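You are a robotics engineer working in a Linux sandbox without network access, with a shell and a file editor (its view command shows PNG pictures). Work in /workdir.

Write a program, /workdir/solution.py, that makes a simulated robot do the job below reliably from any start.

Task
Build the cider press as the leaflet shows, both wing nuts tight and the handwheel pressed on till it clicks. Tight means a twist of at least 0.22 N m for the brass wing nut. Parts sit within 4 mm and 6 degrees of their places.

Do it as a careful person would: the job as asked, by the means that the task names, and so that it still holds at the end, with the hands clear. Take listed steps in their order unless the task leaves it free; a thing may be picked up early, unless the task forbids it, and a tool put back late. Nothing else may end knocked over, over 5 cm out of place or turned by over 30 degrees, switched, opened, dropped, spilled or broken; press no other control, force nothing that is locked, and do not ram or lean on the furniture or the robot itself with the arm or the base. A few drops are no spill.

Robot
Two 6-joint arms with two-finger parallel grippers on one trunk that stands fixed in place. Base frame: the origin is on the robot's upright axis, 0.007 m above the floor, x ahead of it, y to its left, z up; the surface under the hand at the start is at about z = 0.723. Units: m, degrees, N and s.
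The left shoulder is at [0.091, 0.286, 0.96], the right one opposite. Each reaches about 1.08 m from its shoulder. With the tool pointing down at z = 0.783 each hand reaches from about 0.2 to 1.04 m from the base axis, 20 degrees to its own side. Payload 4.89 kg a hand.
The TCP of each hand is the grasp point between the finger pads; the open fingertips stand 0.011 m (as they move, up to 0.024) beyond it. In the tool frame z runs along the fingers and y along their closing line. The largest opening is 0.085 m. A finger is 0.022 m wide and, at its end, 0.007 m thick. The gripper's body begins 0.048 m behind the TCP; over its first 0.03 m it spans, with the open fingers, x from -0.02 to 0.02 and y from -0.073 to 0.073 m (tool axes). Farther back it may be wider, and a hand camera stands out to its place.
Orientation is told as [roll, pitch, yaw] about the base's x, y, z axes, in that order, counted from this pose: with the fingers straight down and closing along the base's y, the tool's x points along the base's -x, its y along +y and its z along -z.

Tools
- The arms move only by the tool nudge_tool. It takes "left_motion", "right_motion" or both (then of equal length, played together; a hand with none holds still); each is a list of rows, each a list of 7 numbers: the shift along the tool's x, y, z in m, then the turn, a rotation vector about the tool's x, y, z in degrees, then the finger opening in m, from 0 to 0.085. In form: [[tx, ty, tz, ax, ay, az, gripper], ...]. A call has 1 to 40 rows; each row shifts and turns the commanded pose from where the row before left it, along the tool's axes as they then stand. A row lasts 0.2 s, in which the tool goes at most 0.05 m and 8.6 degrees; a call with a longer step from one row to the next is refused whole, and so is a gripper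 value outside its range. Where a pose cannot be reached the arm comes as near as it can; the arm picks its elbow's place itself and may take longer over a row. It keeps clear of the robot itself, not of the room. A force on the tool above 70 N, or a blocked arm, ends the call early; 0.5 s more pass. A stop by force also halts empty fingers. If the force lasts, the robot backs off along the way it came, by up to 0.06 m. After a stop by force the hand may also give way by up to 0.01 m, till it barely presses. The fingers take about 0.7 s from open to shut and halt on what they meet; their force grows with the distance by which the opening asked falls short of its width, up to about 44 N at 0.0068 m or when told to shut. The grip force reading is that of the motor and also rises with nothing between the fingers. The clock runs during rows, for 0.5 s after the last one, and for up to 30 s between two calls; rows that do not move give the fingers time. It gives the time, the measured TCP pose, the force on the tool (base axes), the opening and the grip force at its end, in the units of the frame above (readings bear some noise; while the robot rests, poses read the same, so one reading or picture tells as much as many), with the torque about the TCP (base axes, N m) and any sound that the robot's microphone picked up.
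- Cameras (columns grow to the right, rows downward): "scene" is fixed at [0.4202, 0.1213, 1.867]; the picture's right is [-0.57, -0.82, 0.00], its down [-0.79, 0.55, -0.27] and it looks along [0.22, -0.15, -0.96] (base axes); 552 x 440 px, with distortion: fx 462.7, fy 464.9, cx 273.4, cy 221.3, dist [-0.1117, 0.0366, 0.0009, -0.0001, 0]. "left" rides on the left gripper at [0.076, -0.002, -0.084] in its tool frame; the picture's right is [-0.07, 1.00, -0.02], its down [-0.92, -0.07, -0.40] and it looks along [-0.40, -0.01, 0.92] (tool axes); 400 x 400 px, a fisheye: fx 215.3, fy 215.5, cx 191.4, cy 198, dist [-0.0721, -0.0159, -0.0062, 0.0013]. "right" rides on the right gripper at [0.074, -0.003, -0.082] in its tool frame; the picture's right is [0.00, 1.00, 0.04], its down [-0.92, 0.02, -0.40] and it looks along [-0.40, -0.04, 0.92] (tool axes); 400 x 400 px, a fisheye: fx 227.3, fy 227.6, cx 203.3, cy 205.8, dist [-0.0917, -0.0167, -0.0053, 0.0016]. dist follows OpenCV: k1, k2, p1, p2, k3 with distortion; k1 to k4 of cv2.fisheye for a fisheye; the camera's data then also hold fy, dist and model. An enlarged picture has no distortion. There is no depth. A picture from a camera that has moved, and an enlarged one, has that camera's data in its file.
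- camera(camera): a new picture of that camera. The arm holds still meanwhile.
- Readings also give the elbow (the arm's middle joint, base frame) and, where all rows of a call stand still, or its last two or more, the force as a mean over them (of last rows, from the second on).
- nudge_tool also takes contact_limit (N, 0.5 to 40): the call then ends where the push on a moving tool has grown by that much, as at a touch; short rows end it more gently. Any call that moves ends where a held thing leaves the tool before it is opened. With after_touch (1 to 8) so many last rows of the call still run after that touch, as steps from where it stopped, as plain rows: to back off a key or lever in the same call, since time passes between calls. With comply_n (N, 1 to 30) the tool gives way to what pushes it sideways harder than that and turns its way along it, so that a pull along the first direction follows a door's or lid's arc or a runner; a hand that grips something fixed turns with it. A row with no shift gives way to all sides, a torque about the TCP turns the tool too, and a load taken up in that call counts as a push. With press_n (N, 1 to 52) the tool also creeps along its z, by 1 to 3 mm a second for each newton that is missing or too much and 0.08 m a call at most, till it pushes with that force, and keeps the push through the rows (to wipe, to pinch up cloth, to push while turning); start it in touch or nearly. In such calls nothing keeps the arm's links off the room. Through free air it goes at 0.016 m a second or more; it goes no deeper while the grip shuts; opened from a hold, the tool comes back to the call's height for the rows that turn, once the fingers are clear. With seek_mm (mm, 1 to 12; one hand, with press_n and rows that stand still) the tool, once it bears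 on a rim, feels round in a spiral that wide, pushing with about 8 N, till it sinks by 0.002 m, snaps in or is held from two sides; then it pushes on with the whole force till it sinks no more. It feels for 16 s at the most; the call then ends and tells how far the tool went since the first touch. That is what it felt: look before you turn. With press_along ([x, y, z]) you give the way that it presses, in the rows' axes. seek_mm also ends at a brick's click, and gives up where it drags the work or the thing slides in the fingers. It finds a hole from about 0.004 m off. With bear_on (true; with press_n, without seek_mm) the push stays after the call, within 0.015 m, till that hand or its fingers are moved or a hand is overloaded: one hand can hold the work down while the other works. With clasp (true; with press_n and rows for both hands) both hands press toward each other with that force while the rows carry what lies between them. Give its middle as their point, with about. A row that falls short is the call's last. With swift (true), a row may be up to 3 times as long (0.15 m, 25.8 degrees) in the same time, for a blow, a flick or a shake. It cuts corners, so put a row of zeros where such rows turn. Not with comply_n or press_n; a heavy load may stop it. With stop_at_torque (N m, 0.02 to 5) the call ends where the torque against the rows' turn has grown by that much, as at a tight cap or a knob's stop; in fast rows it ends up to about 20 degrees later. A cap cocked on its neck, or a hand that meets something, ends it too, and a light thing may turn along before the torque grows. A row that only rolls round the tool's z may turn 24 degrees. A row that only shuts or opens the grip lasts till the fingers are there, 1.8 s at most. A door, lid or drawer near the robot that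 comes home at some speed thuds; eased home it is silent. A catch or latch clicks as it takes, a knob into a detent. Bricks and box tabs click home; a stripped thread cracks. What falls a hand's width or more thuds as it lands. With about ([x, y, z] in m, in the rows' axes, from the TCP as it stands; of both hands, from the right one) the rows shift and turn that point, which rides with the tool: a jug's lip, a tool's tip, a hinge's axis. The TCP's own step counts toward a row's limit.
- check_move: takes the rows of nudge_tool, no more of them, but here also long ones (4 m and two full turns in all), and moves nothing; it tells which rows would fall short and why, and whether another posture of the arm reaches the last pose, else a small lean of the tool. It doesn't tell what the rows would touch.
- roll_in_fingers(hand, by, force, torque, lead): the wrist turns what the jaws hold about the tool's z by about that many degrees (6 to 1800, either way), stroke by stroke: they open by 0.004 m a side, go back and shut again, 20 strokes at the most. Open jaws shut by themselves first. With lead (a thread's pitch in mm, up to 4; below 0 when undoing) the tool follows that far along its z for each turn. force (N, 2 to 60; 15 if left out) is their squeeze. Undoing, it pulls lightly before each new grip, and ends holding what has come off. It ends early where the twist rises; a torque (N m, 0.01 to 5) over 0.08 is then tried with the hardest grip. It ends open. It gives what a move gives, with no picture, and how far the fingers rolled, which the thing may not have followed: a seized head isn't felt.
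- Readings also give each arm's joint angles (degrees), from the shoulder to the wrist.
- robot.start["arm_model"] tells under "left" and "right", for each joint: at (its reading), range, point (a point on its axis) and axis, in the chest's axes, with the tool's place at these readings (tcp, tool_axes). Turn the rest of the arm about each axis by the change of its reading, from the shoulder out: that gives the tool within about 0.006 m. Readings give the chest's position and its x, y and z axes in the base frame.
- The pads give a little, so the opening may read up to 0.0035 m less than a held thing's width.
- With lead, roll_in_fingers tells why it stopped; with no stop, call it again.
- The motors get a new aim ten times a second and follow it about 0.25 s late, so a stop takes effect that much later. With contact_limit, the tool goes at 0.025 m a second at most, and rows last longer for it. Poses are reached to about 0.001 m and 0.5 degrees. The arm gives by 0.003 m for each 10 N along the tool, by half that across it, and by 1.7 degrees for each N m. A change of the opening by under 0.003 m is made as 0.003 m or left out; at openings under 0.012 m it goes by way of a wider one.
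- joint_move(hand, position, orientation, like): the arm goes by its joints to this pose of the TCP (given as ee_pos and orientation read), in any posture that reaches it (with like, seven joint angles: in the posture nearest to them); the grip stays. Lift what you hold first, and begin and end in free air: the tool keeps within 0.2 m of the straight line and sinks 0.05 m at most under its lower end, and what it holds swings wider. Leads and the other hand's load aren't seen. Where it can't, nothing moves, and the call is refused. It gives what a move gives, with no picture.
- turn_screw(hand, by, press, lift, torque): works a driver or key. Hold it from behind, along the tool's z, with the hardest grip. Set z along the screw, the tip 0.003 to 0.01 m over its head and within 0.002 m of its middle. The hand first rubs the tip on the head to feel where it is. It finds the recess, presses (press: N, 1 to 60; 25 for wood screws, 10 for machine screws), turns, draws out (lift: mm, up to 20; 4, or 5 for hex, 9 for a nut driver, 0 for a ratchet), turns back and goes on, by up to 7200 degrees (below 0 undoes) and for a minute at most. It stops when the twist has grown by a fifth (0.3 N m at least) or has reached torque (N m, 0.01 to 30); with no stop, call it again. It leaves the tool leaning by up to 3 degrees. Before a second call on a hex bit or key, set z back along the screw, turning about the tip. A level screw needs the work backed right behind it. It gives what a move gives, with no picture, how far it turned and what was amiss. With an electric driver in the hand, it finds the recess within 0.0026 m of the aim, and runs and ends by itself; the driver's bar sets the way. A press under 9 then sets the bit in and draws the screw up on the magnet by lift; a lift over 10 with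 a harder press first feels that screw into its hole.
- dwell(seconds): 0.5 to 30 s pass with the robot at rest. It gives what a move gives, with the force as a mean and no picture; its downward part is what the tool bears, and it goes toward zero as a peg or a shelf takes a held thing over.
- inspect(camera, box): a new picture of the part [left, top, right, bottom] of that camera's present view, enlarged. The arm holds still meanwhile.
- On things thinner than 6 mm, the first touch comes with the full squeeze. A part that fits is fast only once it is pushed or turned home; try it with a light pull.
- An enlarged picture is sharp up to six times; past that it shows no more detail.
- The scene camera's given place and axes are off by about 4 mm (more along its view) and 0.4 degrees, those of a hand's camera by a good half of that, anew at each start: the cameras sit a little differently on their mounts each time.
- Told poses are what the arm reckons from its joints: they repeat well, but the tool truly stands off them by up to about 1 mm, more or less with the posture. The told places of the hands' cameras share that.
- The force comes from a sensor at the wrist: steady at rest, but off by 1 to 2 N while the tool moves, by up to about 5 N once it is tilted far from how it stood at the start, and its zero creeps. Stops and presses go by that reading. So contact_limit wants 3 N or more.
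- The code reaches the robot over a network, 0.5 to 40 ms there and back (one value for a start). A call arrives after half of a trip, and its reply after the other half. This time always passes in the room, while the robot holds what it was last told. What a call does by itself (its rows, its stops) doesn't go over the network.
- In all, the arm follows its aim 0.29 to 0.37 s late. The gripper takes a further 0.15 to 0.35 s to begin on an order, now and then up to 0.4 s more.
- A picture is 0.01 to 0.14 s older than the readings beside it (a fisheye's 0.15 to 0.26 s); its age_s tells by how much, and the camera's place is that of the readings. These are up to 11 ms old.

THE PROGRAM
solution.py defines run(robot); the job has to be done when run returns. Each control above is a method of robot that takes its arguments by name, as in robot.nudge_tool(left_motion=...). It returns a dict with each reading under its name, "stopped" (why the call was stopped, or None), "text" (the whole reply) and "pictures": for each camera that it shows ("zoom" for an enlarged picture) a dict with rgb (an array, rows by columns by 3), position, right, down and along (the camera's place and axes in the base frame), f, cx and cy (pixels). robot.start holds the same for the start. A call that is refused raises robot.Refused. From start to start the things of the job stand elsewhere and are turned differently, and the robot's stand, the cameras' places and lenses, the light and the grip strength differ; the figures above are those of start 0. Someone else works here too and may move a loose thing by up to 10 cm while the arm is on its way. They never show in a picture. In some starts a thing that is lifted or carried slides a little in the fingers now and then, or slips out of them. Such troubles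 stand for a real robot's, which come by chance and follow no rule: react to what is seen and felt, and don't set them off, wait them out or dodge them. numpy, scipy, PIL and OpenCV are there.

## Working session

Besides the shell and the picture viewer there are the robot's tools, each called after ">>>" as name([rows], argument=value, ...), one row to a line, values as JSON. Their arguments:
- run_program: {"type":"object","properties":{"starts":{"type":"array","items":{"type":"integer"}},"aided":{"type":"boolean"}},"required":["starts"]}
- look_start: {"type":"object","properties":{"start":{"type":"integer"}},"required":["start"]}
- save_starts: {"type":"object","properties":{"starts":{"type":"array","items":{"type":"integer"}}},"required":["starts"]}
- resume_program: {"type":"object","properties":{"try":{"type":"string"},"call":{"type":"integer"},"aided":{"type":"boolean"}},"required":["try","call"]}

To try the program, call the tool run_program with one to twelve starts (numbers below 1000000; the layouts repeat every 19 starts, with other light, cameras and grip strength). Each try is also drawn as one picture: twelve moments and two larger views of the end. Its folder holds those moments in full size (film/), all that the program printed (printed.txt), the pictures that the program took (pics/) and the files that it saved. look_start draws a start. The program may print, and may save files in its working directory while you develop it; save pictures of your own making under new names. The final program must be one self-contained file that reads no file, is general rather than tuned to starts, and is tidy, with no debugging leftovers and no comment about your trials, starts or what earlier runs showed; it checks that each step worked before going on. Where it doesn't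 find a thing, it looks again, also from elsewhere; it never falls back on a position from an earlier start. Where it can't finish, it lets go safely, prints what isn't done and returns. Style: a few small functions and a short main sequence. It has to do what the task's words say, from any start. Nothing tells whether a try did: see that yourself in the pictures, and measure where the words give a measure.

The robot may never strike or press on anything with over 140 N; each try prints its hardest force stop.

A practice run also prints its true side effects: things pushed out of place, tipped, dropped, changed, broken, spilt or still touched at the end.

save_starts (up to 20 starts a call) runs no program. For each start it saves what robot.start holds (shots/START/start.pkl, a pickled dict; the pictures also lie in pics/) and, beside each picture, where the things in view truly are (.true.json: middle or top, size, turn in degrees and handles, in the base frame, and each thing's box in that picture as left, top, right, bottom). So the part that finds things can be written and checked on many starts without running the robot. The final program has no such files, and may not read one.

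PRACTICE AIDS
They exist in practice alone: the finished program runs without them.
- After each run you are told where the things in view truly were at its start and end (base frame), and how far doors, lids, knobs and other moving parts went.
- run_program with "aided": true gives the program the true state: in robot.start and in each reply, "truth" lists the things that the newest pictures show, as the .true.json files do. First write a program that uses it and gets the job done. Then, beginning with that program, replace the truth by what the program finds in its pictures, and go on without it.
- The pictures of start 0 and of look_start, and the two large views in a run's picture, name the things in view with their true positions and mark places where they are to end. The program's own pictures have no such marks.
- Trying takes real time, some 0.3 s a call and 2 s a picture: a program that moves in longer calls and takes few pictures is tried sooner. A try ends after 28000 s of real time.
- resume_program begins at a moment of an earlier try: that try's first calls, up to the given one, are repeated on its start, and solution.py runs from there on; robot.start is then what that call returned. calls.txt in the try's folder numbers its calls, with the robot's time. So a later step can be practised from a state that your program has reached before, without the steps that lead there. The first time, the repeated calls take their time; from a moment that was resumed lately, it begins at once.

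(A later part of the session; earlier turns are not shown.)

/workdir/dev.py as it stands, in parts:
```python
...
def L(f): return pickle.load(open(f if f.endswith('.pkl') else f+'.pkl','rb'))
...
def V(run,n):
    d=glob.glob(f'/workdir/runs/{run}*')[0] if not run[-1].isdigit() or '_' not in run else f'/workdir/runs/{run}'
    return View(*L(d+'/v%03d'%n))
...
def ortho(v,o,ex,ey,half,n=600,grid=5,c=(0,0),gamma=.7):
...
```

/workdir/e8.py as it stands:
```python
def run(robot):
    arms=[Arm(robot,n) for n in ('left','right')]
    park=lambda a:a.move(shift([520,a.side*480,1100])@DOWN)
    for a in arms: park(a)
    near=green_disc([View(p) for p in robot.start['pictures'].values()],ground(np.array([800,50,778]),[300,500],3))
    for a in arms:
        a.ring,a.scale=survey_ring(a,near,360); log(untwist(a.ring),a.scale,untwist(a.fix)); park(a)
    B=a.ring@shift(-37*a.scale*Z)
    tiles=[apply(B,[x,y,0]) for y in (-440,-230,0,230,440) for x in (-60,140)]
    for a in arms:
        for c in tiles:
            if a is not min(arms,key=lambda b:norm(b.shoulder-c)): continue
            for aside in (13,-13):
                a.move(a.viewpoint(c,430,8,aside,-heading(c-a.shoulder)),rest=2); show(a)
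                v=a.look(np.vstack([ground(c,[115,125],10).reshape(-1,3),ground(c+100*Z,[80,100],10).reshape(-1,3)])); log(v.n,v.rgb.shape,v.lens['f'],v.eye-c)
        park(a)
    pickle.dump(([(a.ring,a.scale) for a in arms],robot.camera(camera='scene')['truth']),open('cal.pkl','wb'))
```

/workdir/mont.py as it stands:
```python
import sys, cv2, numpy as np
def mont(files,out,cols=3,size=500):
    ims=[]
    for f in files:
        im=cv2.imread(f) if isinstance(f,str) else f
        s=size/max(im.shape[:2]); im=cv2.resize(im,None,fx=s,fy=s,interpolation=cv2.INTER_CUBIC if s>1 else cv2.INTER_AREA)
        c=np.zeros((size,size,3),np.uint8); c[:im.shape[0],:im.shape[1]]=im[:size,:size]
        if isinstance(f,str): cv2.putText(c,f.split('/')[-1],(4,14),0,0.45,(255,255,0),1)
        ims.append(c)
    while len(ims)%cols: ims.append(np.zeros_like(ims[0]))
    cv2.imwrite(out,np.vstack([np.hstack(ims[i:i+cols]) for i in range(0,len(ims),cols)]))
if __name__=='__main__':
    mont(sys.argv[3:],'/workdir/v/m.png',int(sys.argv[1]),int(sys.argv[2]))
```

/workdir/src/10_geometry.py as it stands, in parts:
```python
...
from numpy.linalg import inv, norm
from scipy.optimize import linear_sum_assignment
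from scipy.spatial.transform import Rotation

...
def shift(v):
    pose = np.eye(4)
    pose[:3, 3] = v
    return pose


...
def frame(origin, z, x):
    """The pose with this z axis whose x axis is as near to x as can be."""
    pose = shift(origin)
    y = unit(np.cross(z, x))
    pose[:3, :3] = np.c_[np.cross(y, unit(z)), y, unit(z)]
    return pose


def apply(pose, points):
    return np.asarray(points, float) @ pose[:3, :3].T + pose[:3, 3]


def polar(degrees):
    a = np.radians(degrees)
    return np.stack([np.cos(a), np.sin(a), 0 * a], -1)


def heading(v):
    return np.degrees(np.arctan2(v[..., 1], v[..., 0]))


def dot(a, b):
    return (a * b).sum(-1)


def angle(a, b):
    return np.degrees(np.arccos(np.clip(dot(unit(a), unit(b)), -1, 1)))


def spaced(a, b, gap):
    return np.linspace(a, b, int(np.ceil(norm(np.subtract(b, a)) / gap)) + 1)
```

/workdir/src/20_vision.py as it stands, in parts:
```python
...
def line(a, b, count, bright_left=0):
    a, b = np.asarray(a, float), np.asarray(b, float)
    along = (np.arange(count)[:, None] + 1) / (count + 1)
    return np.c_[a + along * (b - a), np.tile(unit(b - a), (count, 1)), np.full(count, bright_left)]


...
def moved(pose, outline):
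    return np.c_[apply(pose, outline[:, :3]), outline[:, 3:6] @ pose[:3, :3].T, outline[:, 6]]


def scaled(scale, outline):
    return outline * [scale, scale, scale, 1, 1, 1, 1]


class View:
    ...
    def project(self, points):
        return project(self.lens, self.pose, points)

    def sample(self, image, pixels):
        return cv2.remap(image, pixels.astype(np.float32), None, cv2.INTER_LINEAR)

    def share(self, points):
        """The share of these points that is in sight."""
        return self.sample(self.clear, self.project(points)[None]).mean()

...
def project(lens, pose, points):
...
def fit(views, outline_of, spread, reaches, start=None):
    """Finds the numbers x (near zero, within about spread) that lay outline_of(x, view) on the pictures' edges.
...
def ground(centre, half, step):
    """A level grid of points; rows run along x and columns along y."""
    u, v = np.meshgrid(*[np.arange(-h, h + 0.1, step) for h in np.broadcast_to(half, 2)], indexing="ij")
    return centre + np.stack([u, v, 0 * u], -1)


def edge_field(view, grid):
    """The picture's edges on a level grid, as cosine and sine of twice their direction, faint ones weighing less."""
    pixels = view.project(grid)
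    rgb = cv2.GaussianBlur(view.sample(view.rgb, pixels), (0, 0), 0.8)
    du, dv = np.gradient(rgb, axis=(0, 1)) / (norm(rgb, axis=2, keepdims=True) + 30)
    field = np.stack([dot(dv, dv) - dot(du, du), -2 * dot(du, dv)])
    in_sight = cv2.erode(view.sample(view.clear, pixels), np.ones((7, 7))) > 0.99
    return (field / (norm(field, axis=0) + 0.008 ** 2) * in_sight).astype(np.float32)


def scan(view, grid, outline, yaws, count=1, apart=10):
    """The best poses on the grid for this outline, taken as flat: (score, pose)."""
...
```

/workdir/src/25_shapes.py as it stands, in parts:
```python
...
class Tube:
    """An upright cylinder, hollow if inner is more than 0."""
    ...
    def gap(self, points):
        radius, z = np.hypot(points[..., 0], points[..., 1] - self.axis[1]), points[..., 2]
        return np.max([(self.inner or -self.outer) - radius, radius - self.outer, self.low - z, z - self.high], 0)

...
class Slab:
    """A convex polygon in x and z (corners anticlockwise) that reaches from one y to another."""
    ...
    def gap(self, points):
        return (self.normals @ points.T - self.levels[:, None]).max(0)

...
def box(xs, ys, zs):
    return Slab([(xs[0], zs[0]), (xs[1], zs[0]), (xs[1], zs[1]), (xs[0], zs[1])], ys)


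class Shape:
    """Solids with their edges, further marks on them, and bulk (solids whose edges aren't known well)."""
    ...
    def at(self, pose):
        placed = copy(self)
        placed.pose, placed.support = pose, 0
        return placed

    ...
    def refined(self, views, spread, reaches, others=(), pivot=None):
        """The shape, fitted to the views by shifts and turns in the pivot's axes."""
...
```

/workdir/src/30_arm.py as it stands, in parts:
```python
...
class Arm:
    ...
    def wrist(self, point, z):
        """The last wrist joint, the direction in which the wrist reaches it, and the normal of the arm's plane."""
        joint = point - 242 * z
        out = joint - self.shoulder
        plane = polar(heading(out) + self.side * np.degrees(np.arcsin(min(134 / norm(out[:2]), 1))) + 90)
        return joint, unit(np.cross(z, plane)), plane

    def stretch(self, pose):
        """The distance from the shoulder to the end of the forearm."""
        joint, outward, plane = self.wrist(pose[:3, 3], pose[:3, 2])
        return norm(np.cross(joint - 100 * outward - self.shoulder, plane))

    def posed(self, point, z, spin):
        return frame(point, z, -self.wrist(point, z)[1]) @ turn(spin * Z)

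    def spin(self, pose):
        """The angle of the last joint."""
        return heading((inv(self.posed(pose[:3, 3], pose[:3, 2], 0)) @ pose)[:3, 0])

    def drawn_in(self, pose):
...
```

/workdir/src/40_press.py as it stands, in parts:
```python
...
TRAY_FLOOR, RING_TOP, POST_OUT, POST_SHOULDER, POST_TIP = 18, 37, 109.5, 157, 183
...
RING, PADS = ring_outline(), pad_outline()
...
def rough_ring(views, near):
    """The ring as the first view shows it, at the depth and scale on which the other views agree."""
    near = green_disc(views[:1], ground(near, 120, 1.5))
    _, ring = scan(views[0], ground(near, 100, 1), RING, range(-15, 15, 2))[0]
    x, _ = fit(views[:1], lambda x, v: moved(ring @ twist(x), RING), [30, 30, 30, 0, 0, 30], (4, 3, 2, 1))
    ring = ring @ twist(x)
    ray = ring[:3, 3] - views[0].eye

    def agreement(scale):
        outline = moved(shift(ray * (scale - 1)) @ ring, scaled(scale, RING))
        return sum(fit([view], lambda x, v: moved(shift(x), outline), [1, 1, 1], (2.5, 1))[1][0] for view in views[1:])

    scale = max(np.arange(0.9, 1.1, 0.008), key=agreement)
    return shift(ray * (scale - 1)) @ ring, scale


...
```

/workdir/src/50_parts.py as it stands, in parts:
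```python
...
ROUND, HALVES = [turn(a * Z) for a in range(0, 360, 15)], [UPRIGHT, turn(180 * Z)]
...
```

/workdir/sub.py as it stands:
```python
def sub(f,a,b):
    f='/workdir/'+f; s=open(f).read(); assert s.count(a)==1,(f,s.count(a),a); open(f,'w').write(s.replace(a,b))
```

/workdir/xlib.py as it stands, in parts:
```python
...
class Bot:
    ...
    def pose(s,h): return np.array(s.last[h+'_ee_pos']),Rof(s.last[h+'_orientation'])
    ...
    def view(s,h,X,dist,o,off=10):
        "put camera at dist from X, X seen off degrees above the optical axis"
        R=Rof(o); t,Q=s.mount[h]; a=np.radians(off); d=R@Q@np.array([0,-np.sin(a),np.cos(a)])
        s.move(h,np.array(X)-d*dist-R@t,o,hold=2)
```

```bash
cd /workdir && export OMP_NUM_THREADS=1 && grep -v '^ t' runs/017_start26/log.txt | head -24 | cut -c1-100; grep -c reach runs/017*/log.txt | tr '\n' ' '
cat >> src/40_press.py <<'E'
def make_base(scale):
    posts = [Tube(0, radius, low, high, y) for y in (-POST_OUT, POST_OUT)
             for radius, low, high in ((7, 24, POST_SHOULDER), (4, POST_SHOULDER, POST_TIP))]
    tray = [Tube(0, 82, 10, TRAY_FLOOR), Tube(77.5, 82, 0, 34.8), Tube(47, 65, TRAY_FLOOR, RING_TOP - 0.1),
            box((-22, 22), (-128, 128), (0, TRAY_FLOOR)), box((-112, -80), (-9, 9), (0, 25))]
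    return Shape(scale, posts, [moved(shift(RING_TOP * Z), RING)], tray)


def make_table(scale):
    """The board with its rails, the table under it, and the leaflet and the can behind it, in the base's frame."""
    rails = [box((x - 2.5, x + 2.5), (178 * side, 330 * side), (0, 11)) for x in (-74, -57, -16, 1) for side in (1, -1)]
    return Shape(scale, rails + [box((-120, 200), (-424, 424), (-12, 0)), box((-165, 600), (-800, 800), (-60, -12)),
                                 Slab([(232, -12), (600, -12), (600, 300), (300, 300)], (-800, 300))])


E
cat > src/55_find.py <<'E'
# ---------------------------------------------------------------- finding parts

ABOVE = namedtuple("Camera", "eye")(2000 * Z)


def guesses(kind, rest, views, grid, count):
    """Where the views show something like the part lying this way on the grid: (score, part)."""
    level = shift(-rest.level * Z) @ rest.pose
    outline = kind.at(level).outline(ABOVE)
    outline = outline[abs(outline[:, 2]) < 8]
    alike = sum(angle(rest.pose[2, :3], rest.pose[2, :3] @ t[:3, :3]) < 1 for t in kind.turns)
    yaws = [0] if alike == len(ROUND) else np.arange(0, 360 / alike, 220 / norm(outline[:, :2], axis=1).max())
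    return [(score, kind.at(pose @ level)) for score, pose in scan(views, grid + rest.level * Z, outline, yaws, count)]


def fitted(part, views, others):
    views = [view for view in views if view.share(part.cloud) > 0.4]
    return part.refined(views, [3, 3, 5, 8, 8, 8], (5, 4, 3, 2, 1.5), others)


def distinct(parts):
    """The best fitting parts that don't stand in each other."""
    kept = []
    for part in sorted(parts, key=lambda part: -part.support):
        if all(np.mean(other.gap(part.cloud) < 1.5) < 0.3 for other in kept):
            kept.append(part)
    return kept


E
cat > t10.py <<'E'
from dev import *
import time
def load(s):
    run=f'017_start{s}'; cal,tr=L(f'runs/{run}/cal'); sc=(cal[0][1]+cal[1][1])/2; B=cal[0][0]@shift(-37*sc*Z)
    return B,sc,[V(run,n) for n in range(13,33)],tr
if __name__=='__main__':
  for s in map(int,sys.argv[1:]):
    B,sc,views,tr=load(s); print('start',s); allp=[]; base=make_base(sc).at(B)
    for mk,n in ((make_hoop,1),(make_plate,1),(make_stave,12),(make_top_hoop,1),(make_beam,1),(make_nut,2),(make_wheel,1)):
        k=mk(sc); t=time.time(); gs=[g for r in (k.rests[:1] if n==12 else k.rests) for z in (0,-11) for g in guesses(k,r,views,ground(apply(B,[35,0,z]),[260,560],1.5),n+3)]; t1=time.time()
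        ps=[]
        for sco,g in gs: p=fitted(g,views,[base]); p.sco=sco; ps.append(p)
        ps=distinct(ps); allp+=ps[:n]
        T=np.array([1000*np.array(x['centre']) for x in tr if x['name']==k.name])
        print(' ',k.name[:6],'%.0f %.0f'%(t1-t,time.time()-t1),' '.join('%.0f:%.0f/%s'%(100*p.sco,100*p.support,'%.0f'%norm(T-p.middle,axis=1).min() if len(T) else str(np.rint(apply(inv(B),p.middle)).astype(int))) for p in ps[:n+1+(n>1)]))
    pickle.dump([(p.name,p.pose,p.support) for p in allp],open(f'v/found{s}.pkl','wb'))
E
python3 t10.py 1 4 > v/a.txt & python3 t10.py 13 26; wait; cat v/a.txt
```

```text
[855.01  62.29 787.38   0.     0.    -5.57] 0.9794626019363109 [-1.49  2.29 -0.24 -0.11 -0.08 -0.03]
[856.06  62.63 787.33   0.     0.    -5.54] 0.9832954150386415 [-1.55 -1.37 -1.71  0.12  0.13  0.1 ]
13 (400, 400, 3) 499.0 [-105.91  -56.25  413.23]
14 (400, 400, 3) 496.6 [-36.27 124.1  411.07]
15 (400, 400, 3) 487.6 [-218.51  -14.76  371.26]
16 (400, 400, 3) 476.3 [-149.96  159.24  370.87]
17 (400, 400, 3) 499.8 [-71.59 -87.51 414.86]
18 (400, 400, 3) 500.2 [-40.86 103.11 415.93]
19 (400, 400, 3) 475.2 [-184.2   -70.34  383.11]
20 (400, 400, 3) 477.8 [-169.21  118.85  377.33]
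21 (400, 400, 3) 504.3 [ -45.39 -103.75  415.77]
22 (400, 400, 3) 499.4 [-68.    87.76 415.5 ]
23 (400, 400, 3) 466.0 [-178.52 -108.34  376.23]
24 (400, 400, 3) 481.6 [-191.03   79.38  377.29]
25 (400, 400, 3) 484.9 [ -52.89 -102.13  416.  ]
26 (400, 400, 3) 501.8 [-67.58  90.63 416.17]
27 (400, 400, 3) 477.8 [-129.79 -101.    399.07]
28 (400, 400, 3) 480.4 [-136.93   89.99  399.23]
29 (400, 400, 3) 484.2 [ -24.98 -112.08  415.38]
30 (400, 400, 3) 499.0 [-91.08  68.92 416.01]
31 (400, 400, 3) 467.7 [-145.25 -137.16  382.33]
32 (400, 400, 3) 478.2 [-180.45   49.83  388.89]
runs/017_start1/log.txt:0 runs/017_start10/log.txt:0 runs/017_start13/log.txt:0 runs/017_start18/log.txt:0 runs/017_start2/log.txt:0 runs/017_start26/log.txt:0 runs/017_start3/log.txt:0 runs/017_start4/log.txt:0 runs/017_start6/log.txt:0 runs/017_start9/log.txt:0 start 13
start 1Traceback (most recent call last):
  File "/workdir/t10.py", line 10, in <module>
    k=mk(sc); t=time.time(); gs=[g for r in (k.rests[:1] if n==12 else k.rests) for z in (0,-11) for g in guesses(k,r,views,ground(apply(B,[35,0,z]),[260,560],1.5),n+3)]; t1=time.time()
                                                                                                          ~~~~~~~^^^^^^^^^^^^^^^^^^^^^^^^^^^^^^^^^^^^^^^^^^^^^^^^^^^^^^^
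  File "/workdir/src/55_find.py", line 13, in guesses
    return [(score, kind.at(pose @ level)) for score, pose in scan(views, grid + rest.level * Z, outline, yaws, count)]
                                                              ~~~~^^^^^^^^^^^^^^^^^^^^^^^^^^^^^^^^^^^^^^^^^^^^^^^^^^^^
  File "/workdir/src/20_vision.py", line 135, in scan
    step, field, scores = norm(grid[1, 0] - grid[0, 0]), edge_field(view, grid), []
                                                         ~~~~~~~~~~^^^^^^^^^^^^
  File "/workdir/src/20_vision.py", line 125, in edge_field
    pixels = view.project(grid)
             ^^^^^^^^^^^^
AttributeError: 'list' object has no attribute 'project'
Traceback (most recent call last):
  File "/workdir/t10.py", line 10, in <module>
    k=mk(sc); t=time.time(); gs=[g for r in (k.rests[:1] if n==12 else k.rests) for z in (0,-11) for g in guesses(k,r,views,ground(apply(B,[35,0,z]),[260,560],1.5),n+3)]; t1=time.time()
                                                                                                          ~~~~~~~^^^^^^^^^^^^^^^^^^^^^^^^^^^^^^^^^^^^^^^^^^^^^^^^^^^^^^^
  File "/workdir/src/55_find.py", line 13, in guesses
    return [(score, kind.at(pose @ level)) for score, pose in scan(views, grid + rest.level * Z, outline, yaws, count)]
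                                                              ~~~~^^^^^^^^^^^^^^^^^^^^^^^^^^^^^^^^^^^^^^^^^^^^^^^^^^^^
  File "/workdir/src/20_vision.py", line 135, in scan
    step, field, scores = norm(grid[1, 0] - grid[0, 0]), edge_field(view, grid), []
                                                         ~~~~~~~~~~^^^^^^^^^^^^
  File "/workdir/src/20_vision.py", line 125, in edge_field
    pixels = view.project(grid)
             ^^^^^^^^^^^^
AttributeError: 'list' object has no attribute 'project'
```

```bash
cd /workdir && export OMP_NUM_THREADS=1 && python3 - <<'E'
from sub import sub
sub('src/10_geometry.py','from scipy.optimize import linear_sum_assignment\n','')
sub('src/30_arm.py','''        plane = polar(heading(out) + self.side * np.degrees(np.arcsin(min(134 / norm(out[:2]), 1))) + 90)
''','''        askew = np.degrees(np.arcsin(np.minimum(134 / norm(out[..., :2], axis=-1), 1)))
        plane = polar(heading(out) + self.side * askew + 90)
''')
sub('src/30_arm.py','''        joint, outward, plane = self.wrist(pose[:3, 3], pose[:3, 2])
        return norm(np.cross(joint - 100 * outward - self.shoulder, plane))
''','''        joint, outward, plane = self.wrist(pose[..., :3, 3], pose[..., :3, 2])
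        return norm(np.cross(joint - 100 * outward - self.shoulder, plane), axis=-1)

    def bones(self, pose):
        """Points along the middle of the wrist and of the forearm's end."""
        joint, outward, plane = self.wrist(pose[:3, 3], pose[:3, 2])
        bend = joint - 100 * outward
        forearm = bend - plane * dot(bend - self.shoulder, plane)
        chain = [apply(pose, -150 * Z), joint, bend, forearm, forearm + 0.25 * (self.shoulder + 200 * Z - forearm)]
        return np.vstack([spaced(a, b, 30) for a, b in zip(chain, chain[1:])])
''')
sub('src/30_arm.py','''        return heading((inv(self.posed(pose[:3, 3], pose[:3, 2], 0)) @ pose)[:3, 0])
''','''        outward = self.wrist(pose[..., :3, 3], pose[..., :3, 2])[1]
        return np.degrees(np.arctan2(dot(outward, pose[..., :3, 1]), -dot(outward, pose[..., :3, 0])))
''')
sub('src/20_vision.py','''def edge_field(view, grid):
    """The picture's edges on a level grid, as cosine and sine of twice their direction, faint ones weighing less."""
    pixels = view.project(grid)
    rgb = cv2.GaussianBlur(view.sample(view.rgb, pixels), (0, 0), 0.8)
    du, dv = np.gradient(rgb, axis=(0, 1)) / (norm(rgb, axis=2, keepdims=True) + 30)
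    field = np.stack([dot(dv, dv) - dot(du, du), -2 * dot(du, dv)])
    in_sight = cv2.erode(view.sample(view.clear, pixels), np.ones((7, 7))) > 0.99
    return (field / (norm(field, axis=0) + 0.008 ** 2) * in_sight).astype(np.float32)


def scan(view, grid,''','''def edge_field(views, grid):
    """The pictures' edges on a level grid, as cosine and sine of twice their direction, faint ones weighing less."""
    total, count = 0, 0
    for view in views:
        pixels = view.project(grid)
        rgb = cv2.GaussianBlur(view.sample(view.rgb, pixels), (0, 0), 0.8)
        du, dv = np.gradient(rgb, axis=(0, 1)) / (norm(rgb, axis=2, keepdims=True) + 30)
        field = np.stack([dot(dv, dv) - dot(du, du), -2 * dot(du, dv)])
        in_sight = cv2.erode(view.sample(view.clear, pixels), np.ones((7, 7))) > 0.99
        total, count = total + field / (norm(field, axis=0) + 0.008 ** 2) * in_sight, count + in_sight
    return (total / np.maximum(count, 2)).astype(np.float32)


def scan(views, grid,''')
sub('src/20_vision.py','edge_field(view, grid), []','edge_field(views, grid), []')
sub('src/40_press.py','scan(views[0], ground','scan(views[:1], ground')
E
python3 t10.py 1 4 > v/a.txt 2>&1 & python3 t10.py 13 26 2>&1 | tail -20; wait; tail -20 v/a.txt
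```

```text
start 13
  black  1 0 78:60/2 81:36/444
  drain  1 1 91:75/1 71:38/13
  oak st 1 1 56:81/3 69:79/1 65:78/1 67:76/1 78:72/2 74:71/2 74:69/1 70:68/3 72:67/2 61:66/2 66:64/1 61:59/3 56:52/249 63:47/136
  steel  1 1 77:62/0 69:44/358
  screw  5 0 67:60/2 52:23/27
  wing n 4 1 61:71/[189 226   7] 66:60/[-130 -380   -5] 28:52/[-11 214  10] 47:48/[201 233  -3]
  handwh 1 0 93:69/[  36 -230   11] 80:46/[ 85 235  13]
start 26
  black  1 0 87:59/3 78:38/373
  drain  1 0 82:68/3 68:36/19
  oak st 1 1 69:82/1 74:78/0 50:74/5 66:74/1 82:73/1 77:71/1 65:71/2 81:70/2 61:70/2 69:68/1 76:67/1 73:66/4 52:53/139 57:51/119
  steel  1 1 92:69/0 72:36/710
  screw  5 0 88:66/1 40:35/277
  wing n 4 1 60:67/[ -75 -357    8] 59:63/[-105  261    8] 27:42/[-94   3  13] 50:41/[ 90 199  10]
  handwh 1 0 94:63/[ 129 -198   11] 72:41/[102 202   2]
start 1
  black  1 0 93:52/2 84:35/409
  drain  1 0 90:74/4 78:43/12
  oak st 1 1 64:75/1 66:74/2 67:73/4 82:71/1 75:71/1 60:70/2 77:69/0 56:69/1 64:69/0 62:67/0 65:65/1 73:62/2 53:48/25 54:48/155
  steel  1 1 70:70/381 96:68/0
  screw  5 0 83:68/1 46:32/133
  wing n 4 0 61:70/[ -38 -408    5] 30:56/[-67 213   0] 48:53/[-105  355    8] 49:46/[147 271  -1]
  handwh 1 0 89:67/[ 174 -205   11] 79:49/[129 277  14]
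start 4
  black  1 0 87:61/2 82:35/11
  drain  1 0 86:80/2 77:46/17
  oak st 1 1 81:85/2 83:81/2 58:81/2 81:77/1 59:75/2 84:75/2 75:74/3 52:74/2 80:73/3 72:73/2 80:72/1 83:67/2 57:54/151 53:43/109
  steel  1 0 86:75/2 75:39/888
  screw  4 0 89:73/1 52:33/18
  wing n 4 1 59:63/[-10 391   6] 27:61/[-87  11   0] 50:59/[  64 -177    8] 50:46/[131 206  10]
  handwh 1 0 80:74/[  52 -273   11] 84:45/[116 215  12]
```

```bash
cd /workdir && export OMP_NUM_THREADS=1 && cat > t11.py <<'E'
from t10 import *
for s in (1,4,13,26,9,18):
    B,sc,views,tr=load(s)
    def rails(x,v):
        out=[]
        for side in (1,-1):
            for c in (-65.5+x[0],-7.5+x[1]):
                for e in (6+x[2],11+x[3]):
                    for k in (1,-1): out.append(line([c+k*e,side*185,10+x[4]],[c+k*e,side*320,10+x[4]],14))
        return moved(B,scaled(sc,np.vstack(out)))
    x,sh=fit(views,rails,[3]*5,(2.5,2,1.5,1,1)); 
    def board(x,v):
        a,b,c,z=-112+x[0],200+x[1],419+x[2],x[3]
        return moved(B,scaled(sc,np.vstack([line([a,-c,z],[a,c,z],60),line([b,-c,z],[b,c,z],60),line([a,c,z],[b,c,z],30),line([a,-c,z],[b,-c,z],30)])))
    y,_=fit(views,board,[3]*4,(3,2,1.5,1))
    print(s,round(sc,3),x+[-65.5,-7.5,6,11,10],y+[-112,200,419,0])
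B,sc,views,tr=load(4)
ims=[ortho(views[i],apply(B,[0,0,z*sc]),-B[:3,1]*sc,B[:3,0]*sc,h,n=600,grid=10,c=c) for i,z,h,c in ((5,10,90,(255,-40)),(8,18,140,(0,0)))]
mont(ims,'v/m.png',2,700)
E
python3 t11.py
```

```text
1 1.011 [-65.77  -7.88   6.26  11.36   7.06] [-112.92  200.64  419.13   -2.3 ]
4 1.009 [-65.2   -7.81   5.62  11.2   12.09] [-112.98  200.72  419.63   -2.09]
13 1.009 [-65.44  -7.65   6.64  10.45   8.02] [-112.58  199.29  419.55   -1.59]
26 0.981 [-66.37  -8.97   5.48  11.53  12.1 ] [-111.41  199.9   419.27   -1.15]
9 1.028 [-65.83  -8.19   5.38  11.25   6.5 ] [-112.42  199.34  419.2    -0.32]
18 1.004 [-65.24  -7.67   6.01  10.82   9.15] [-113.87  201.64  419.85   -3.8 ]
```

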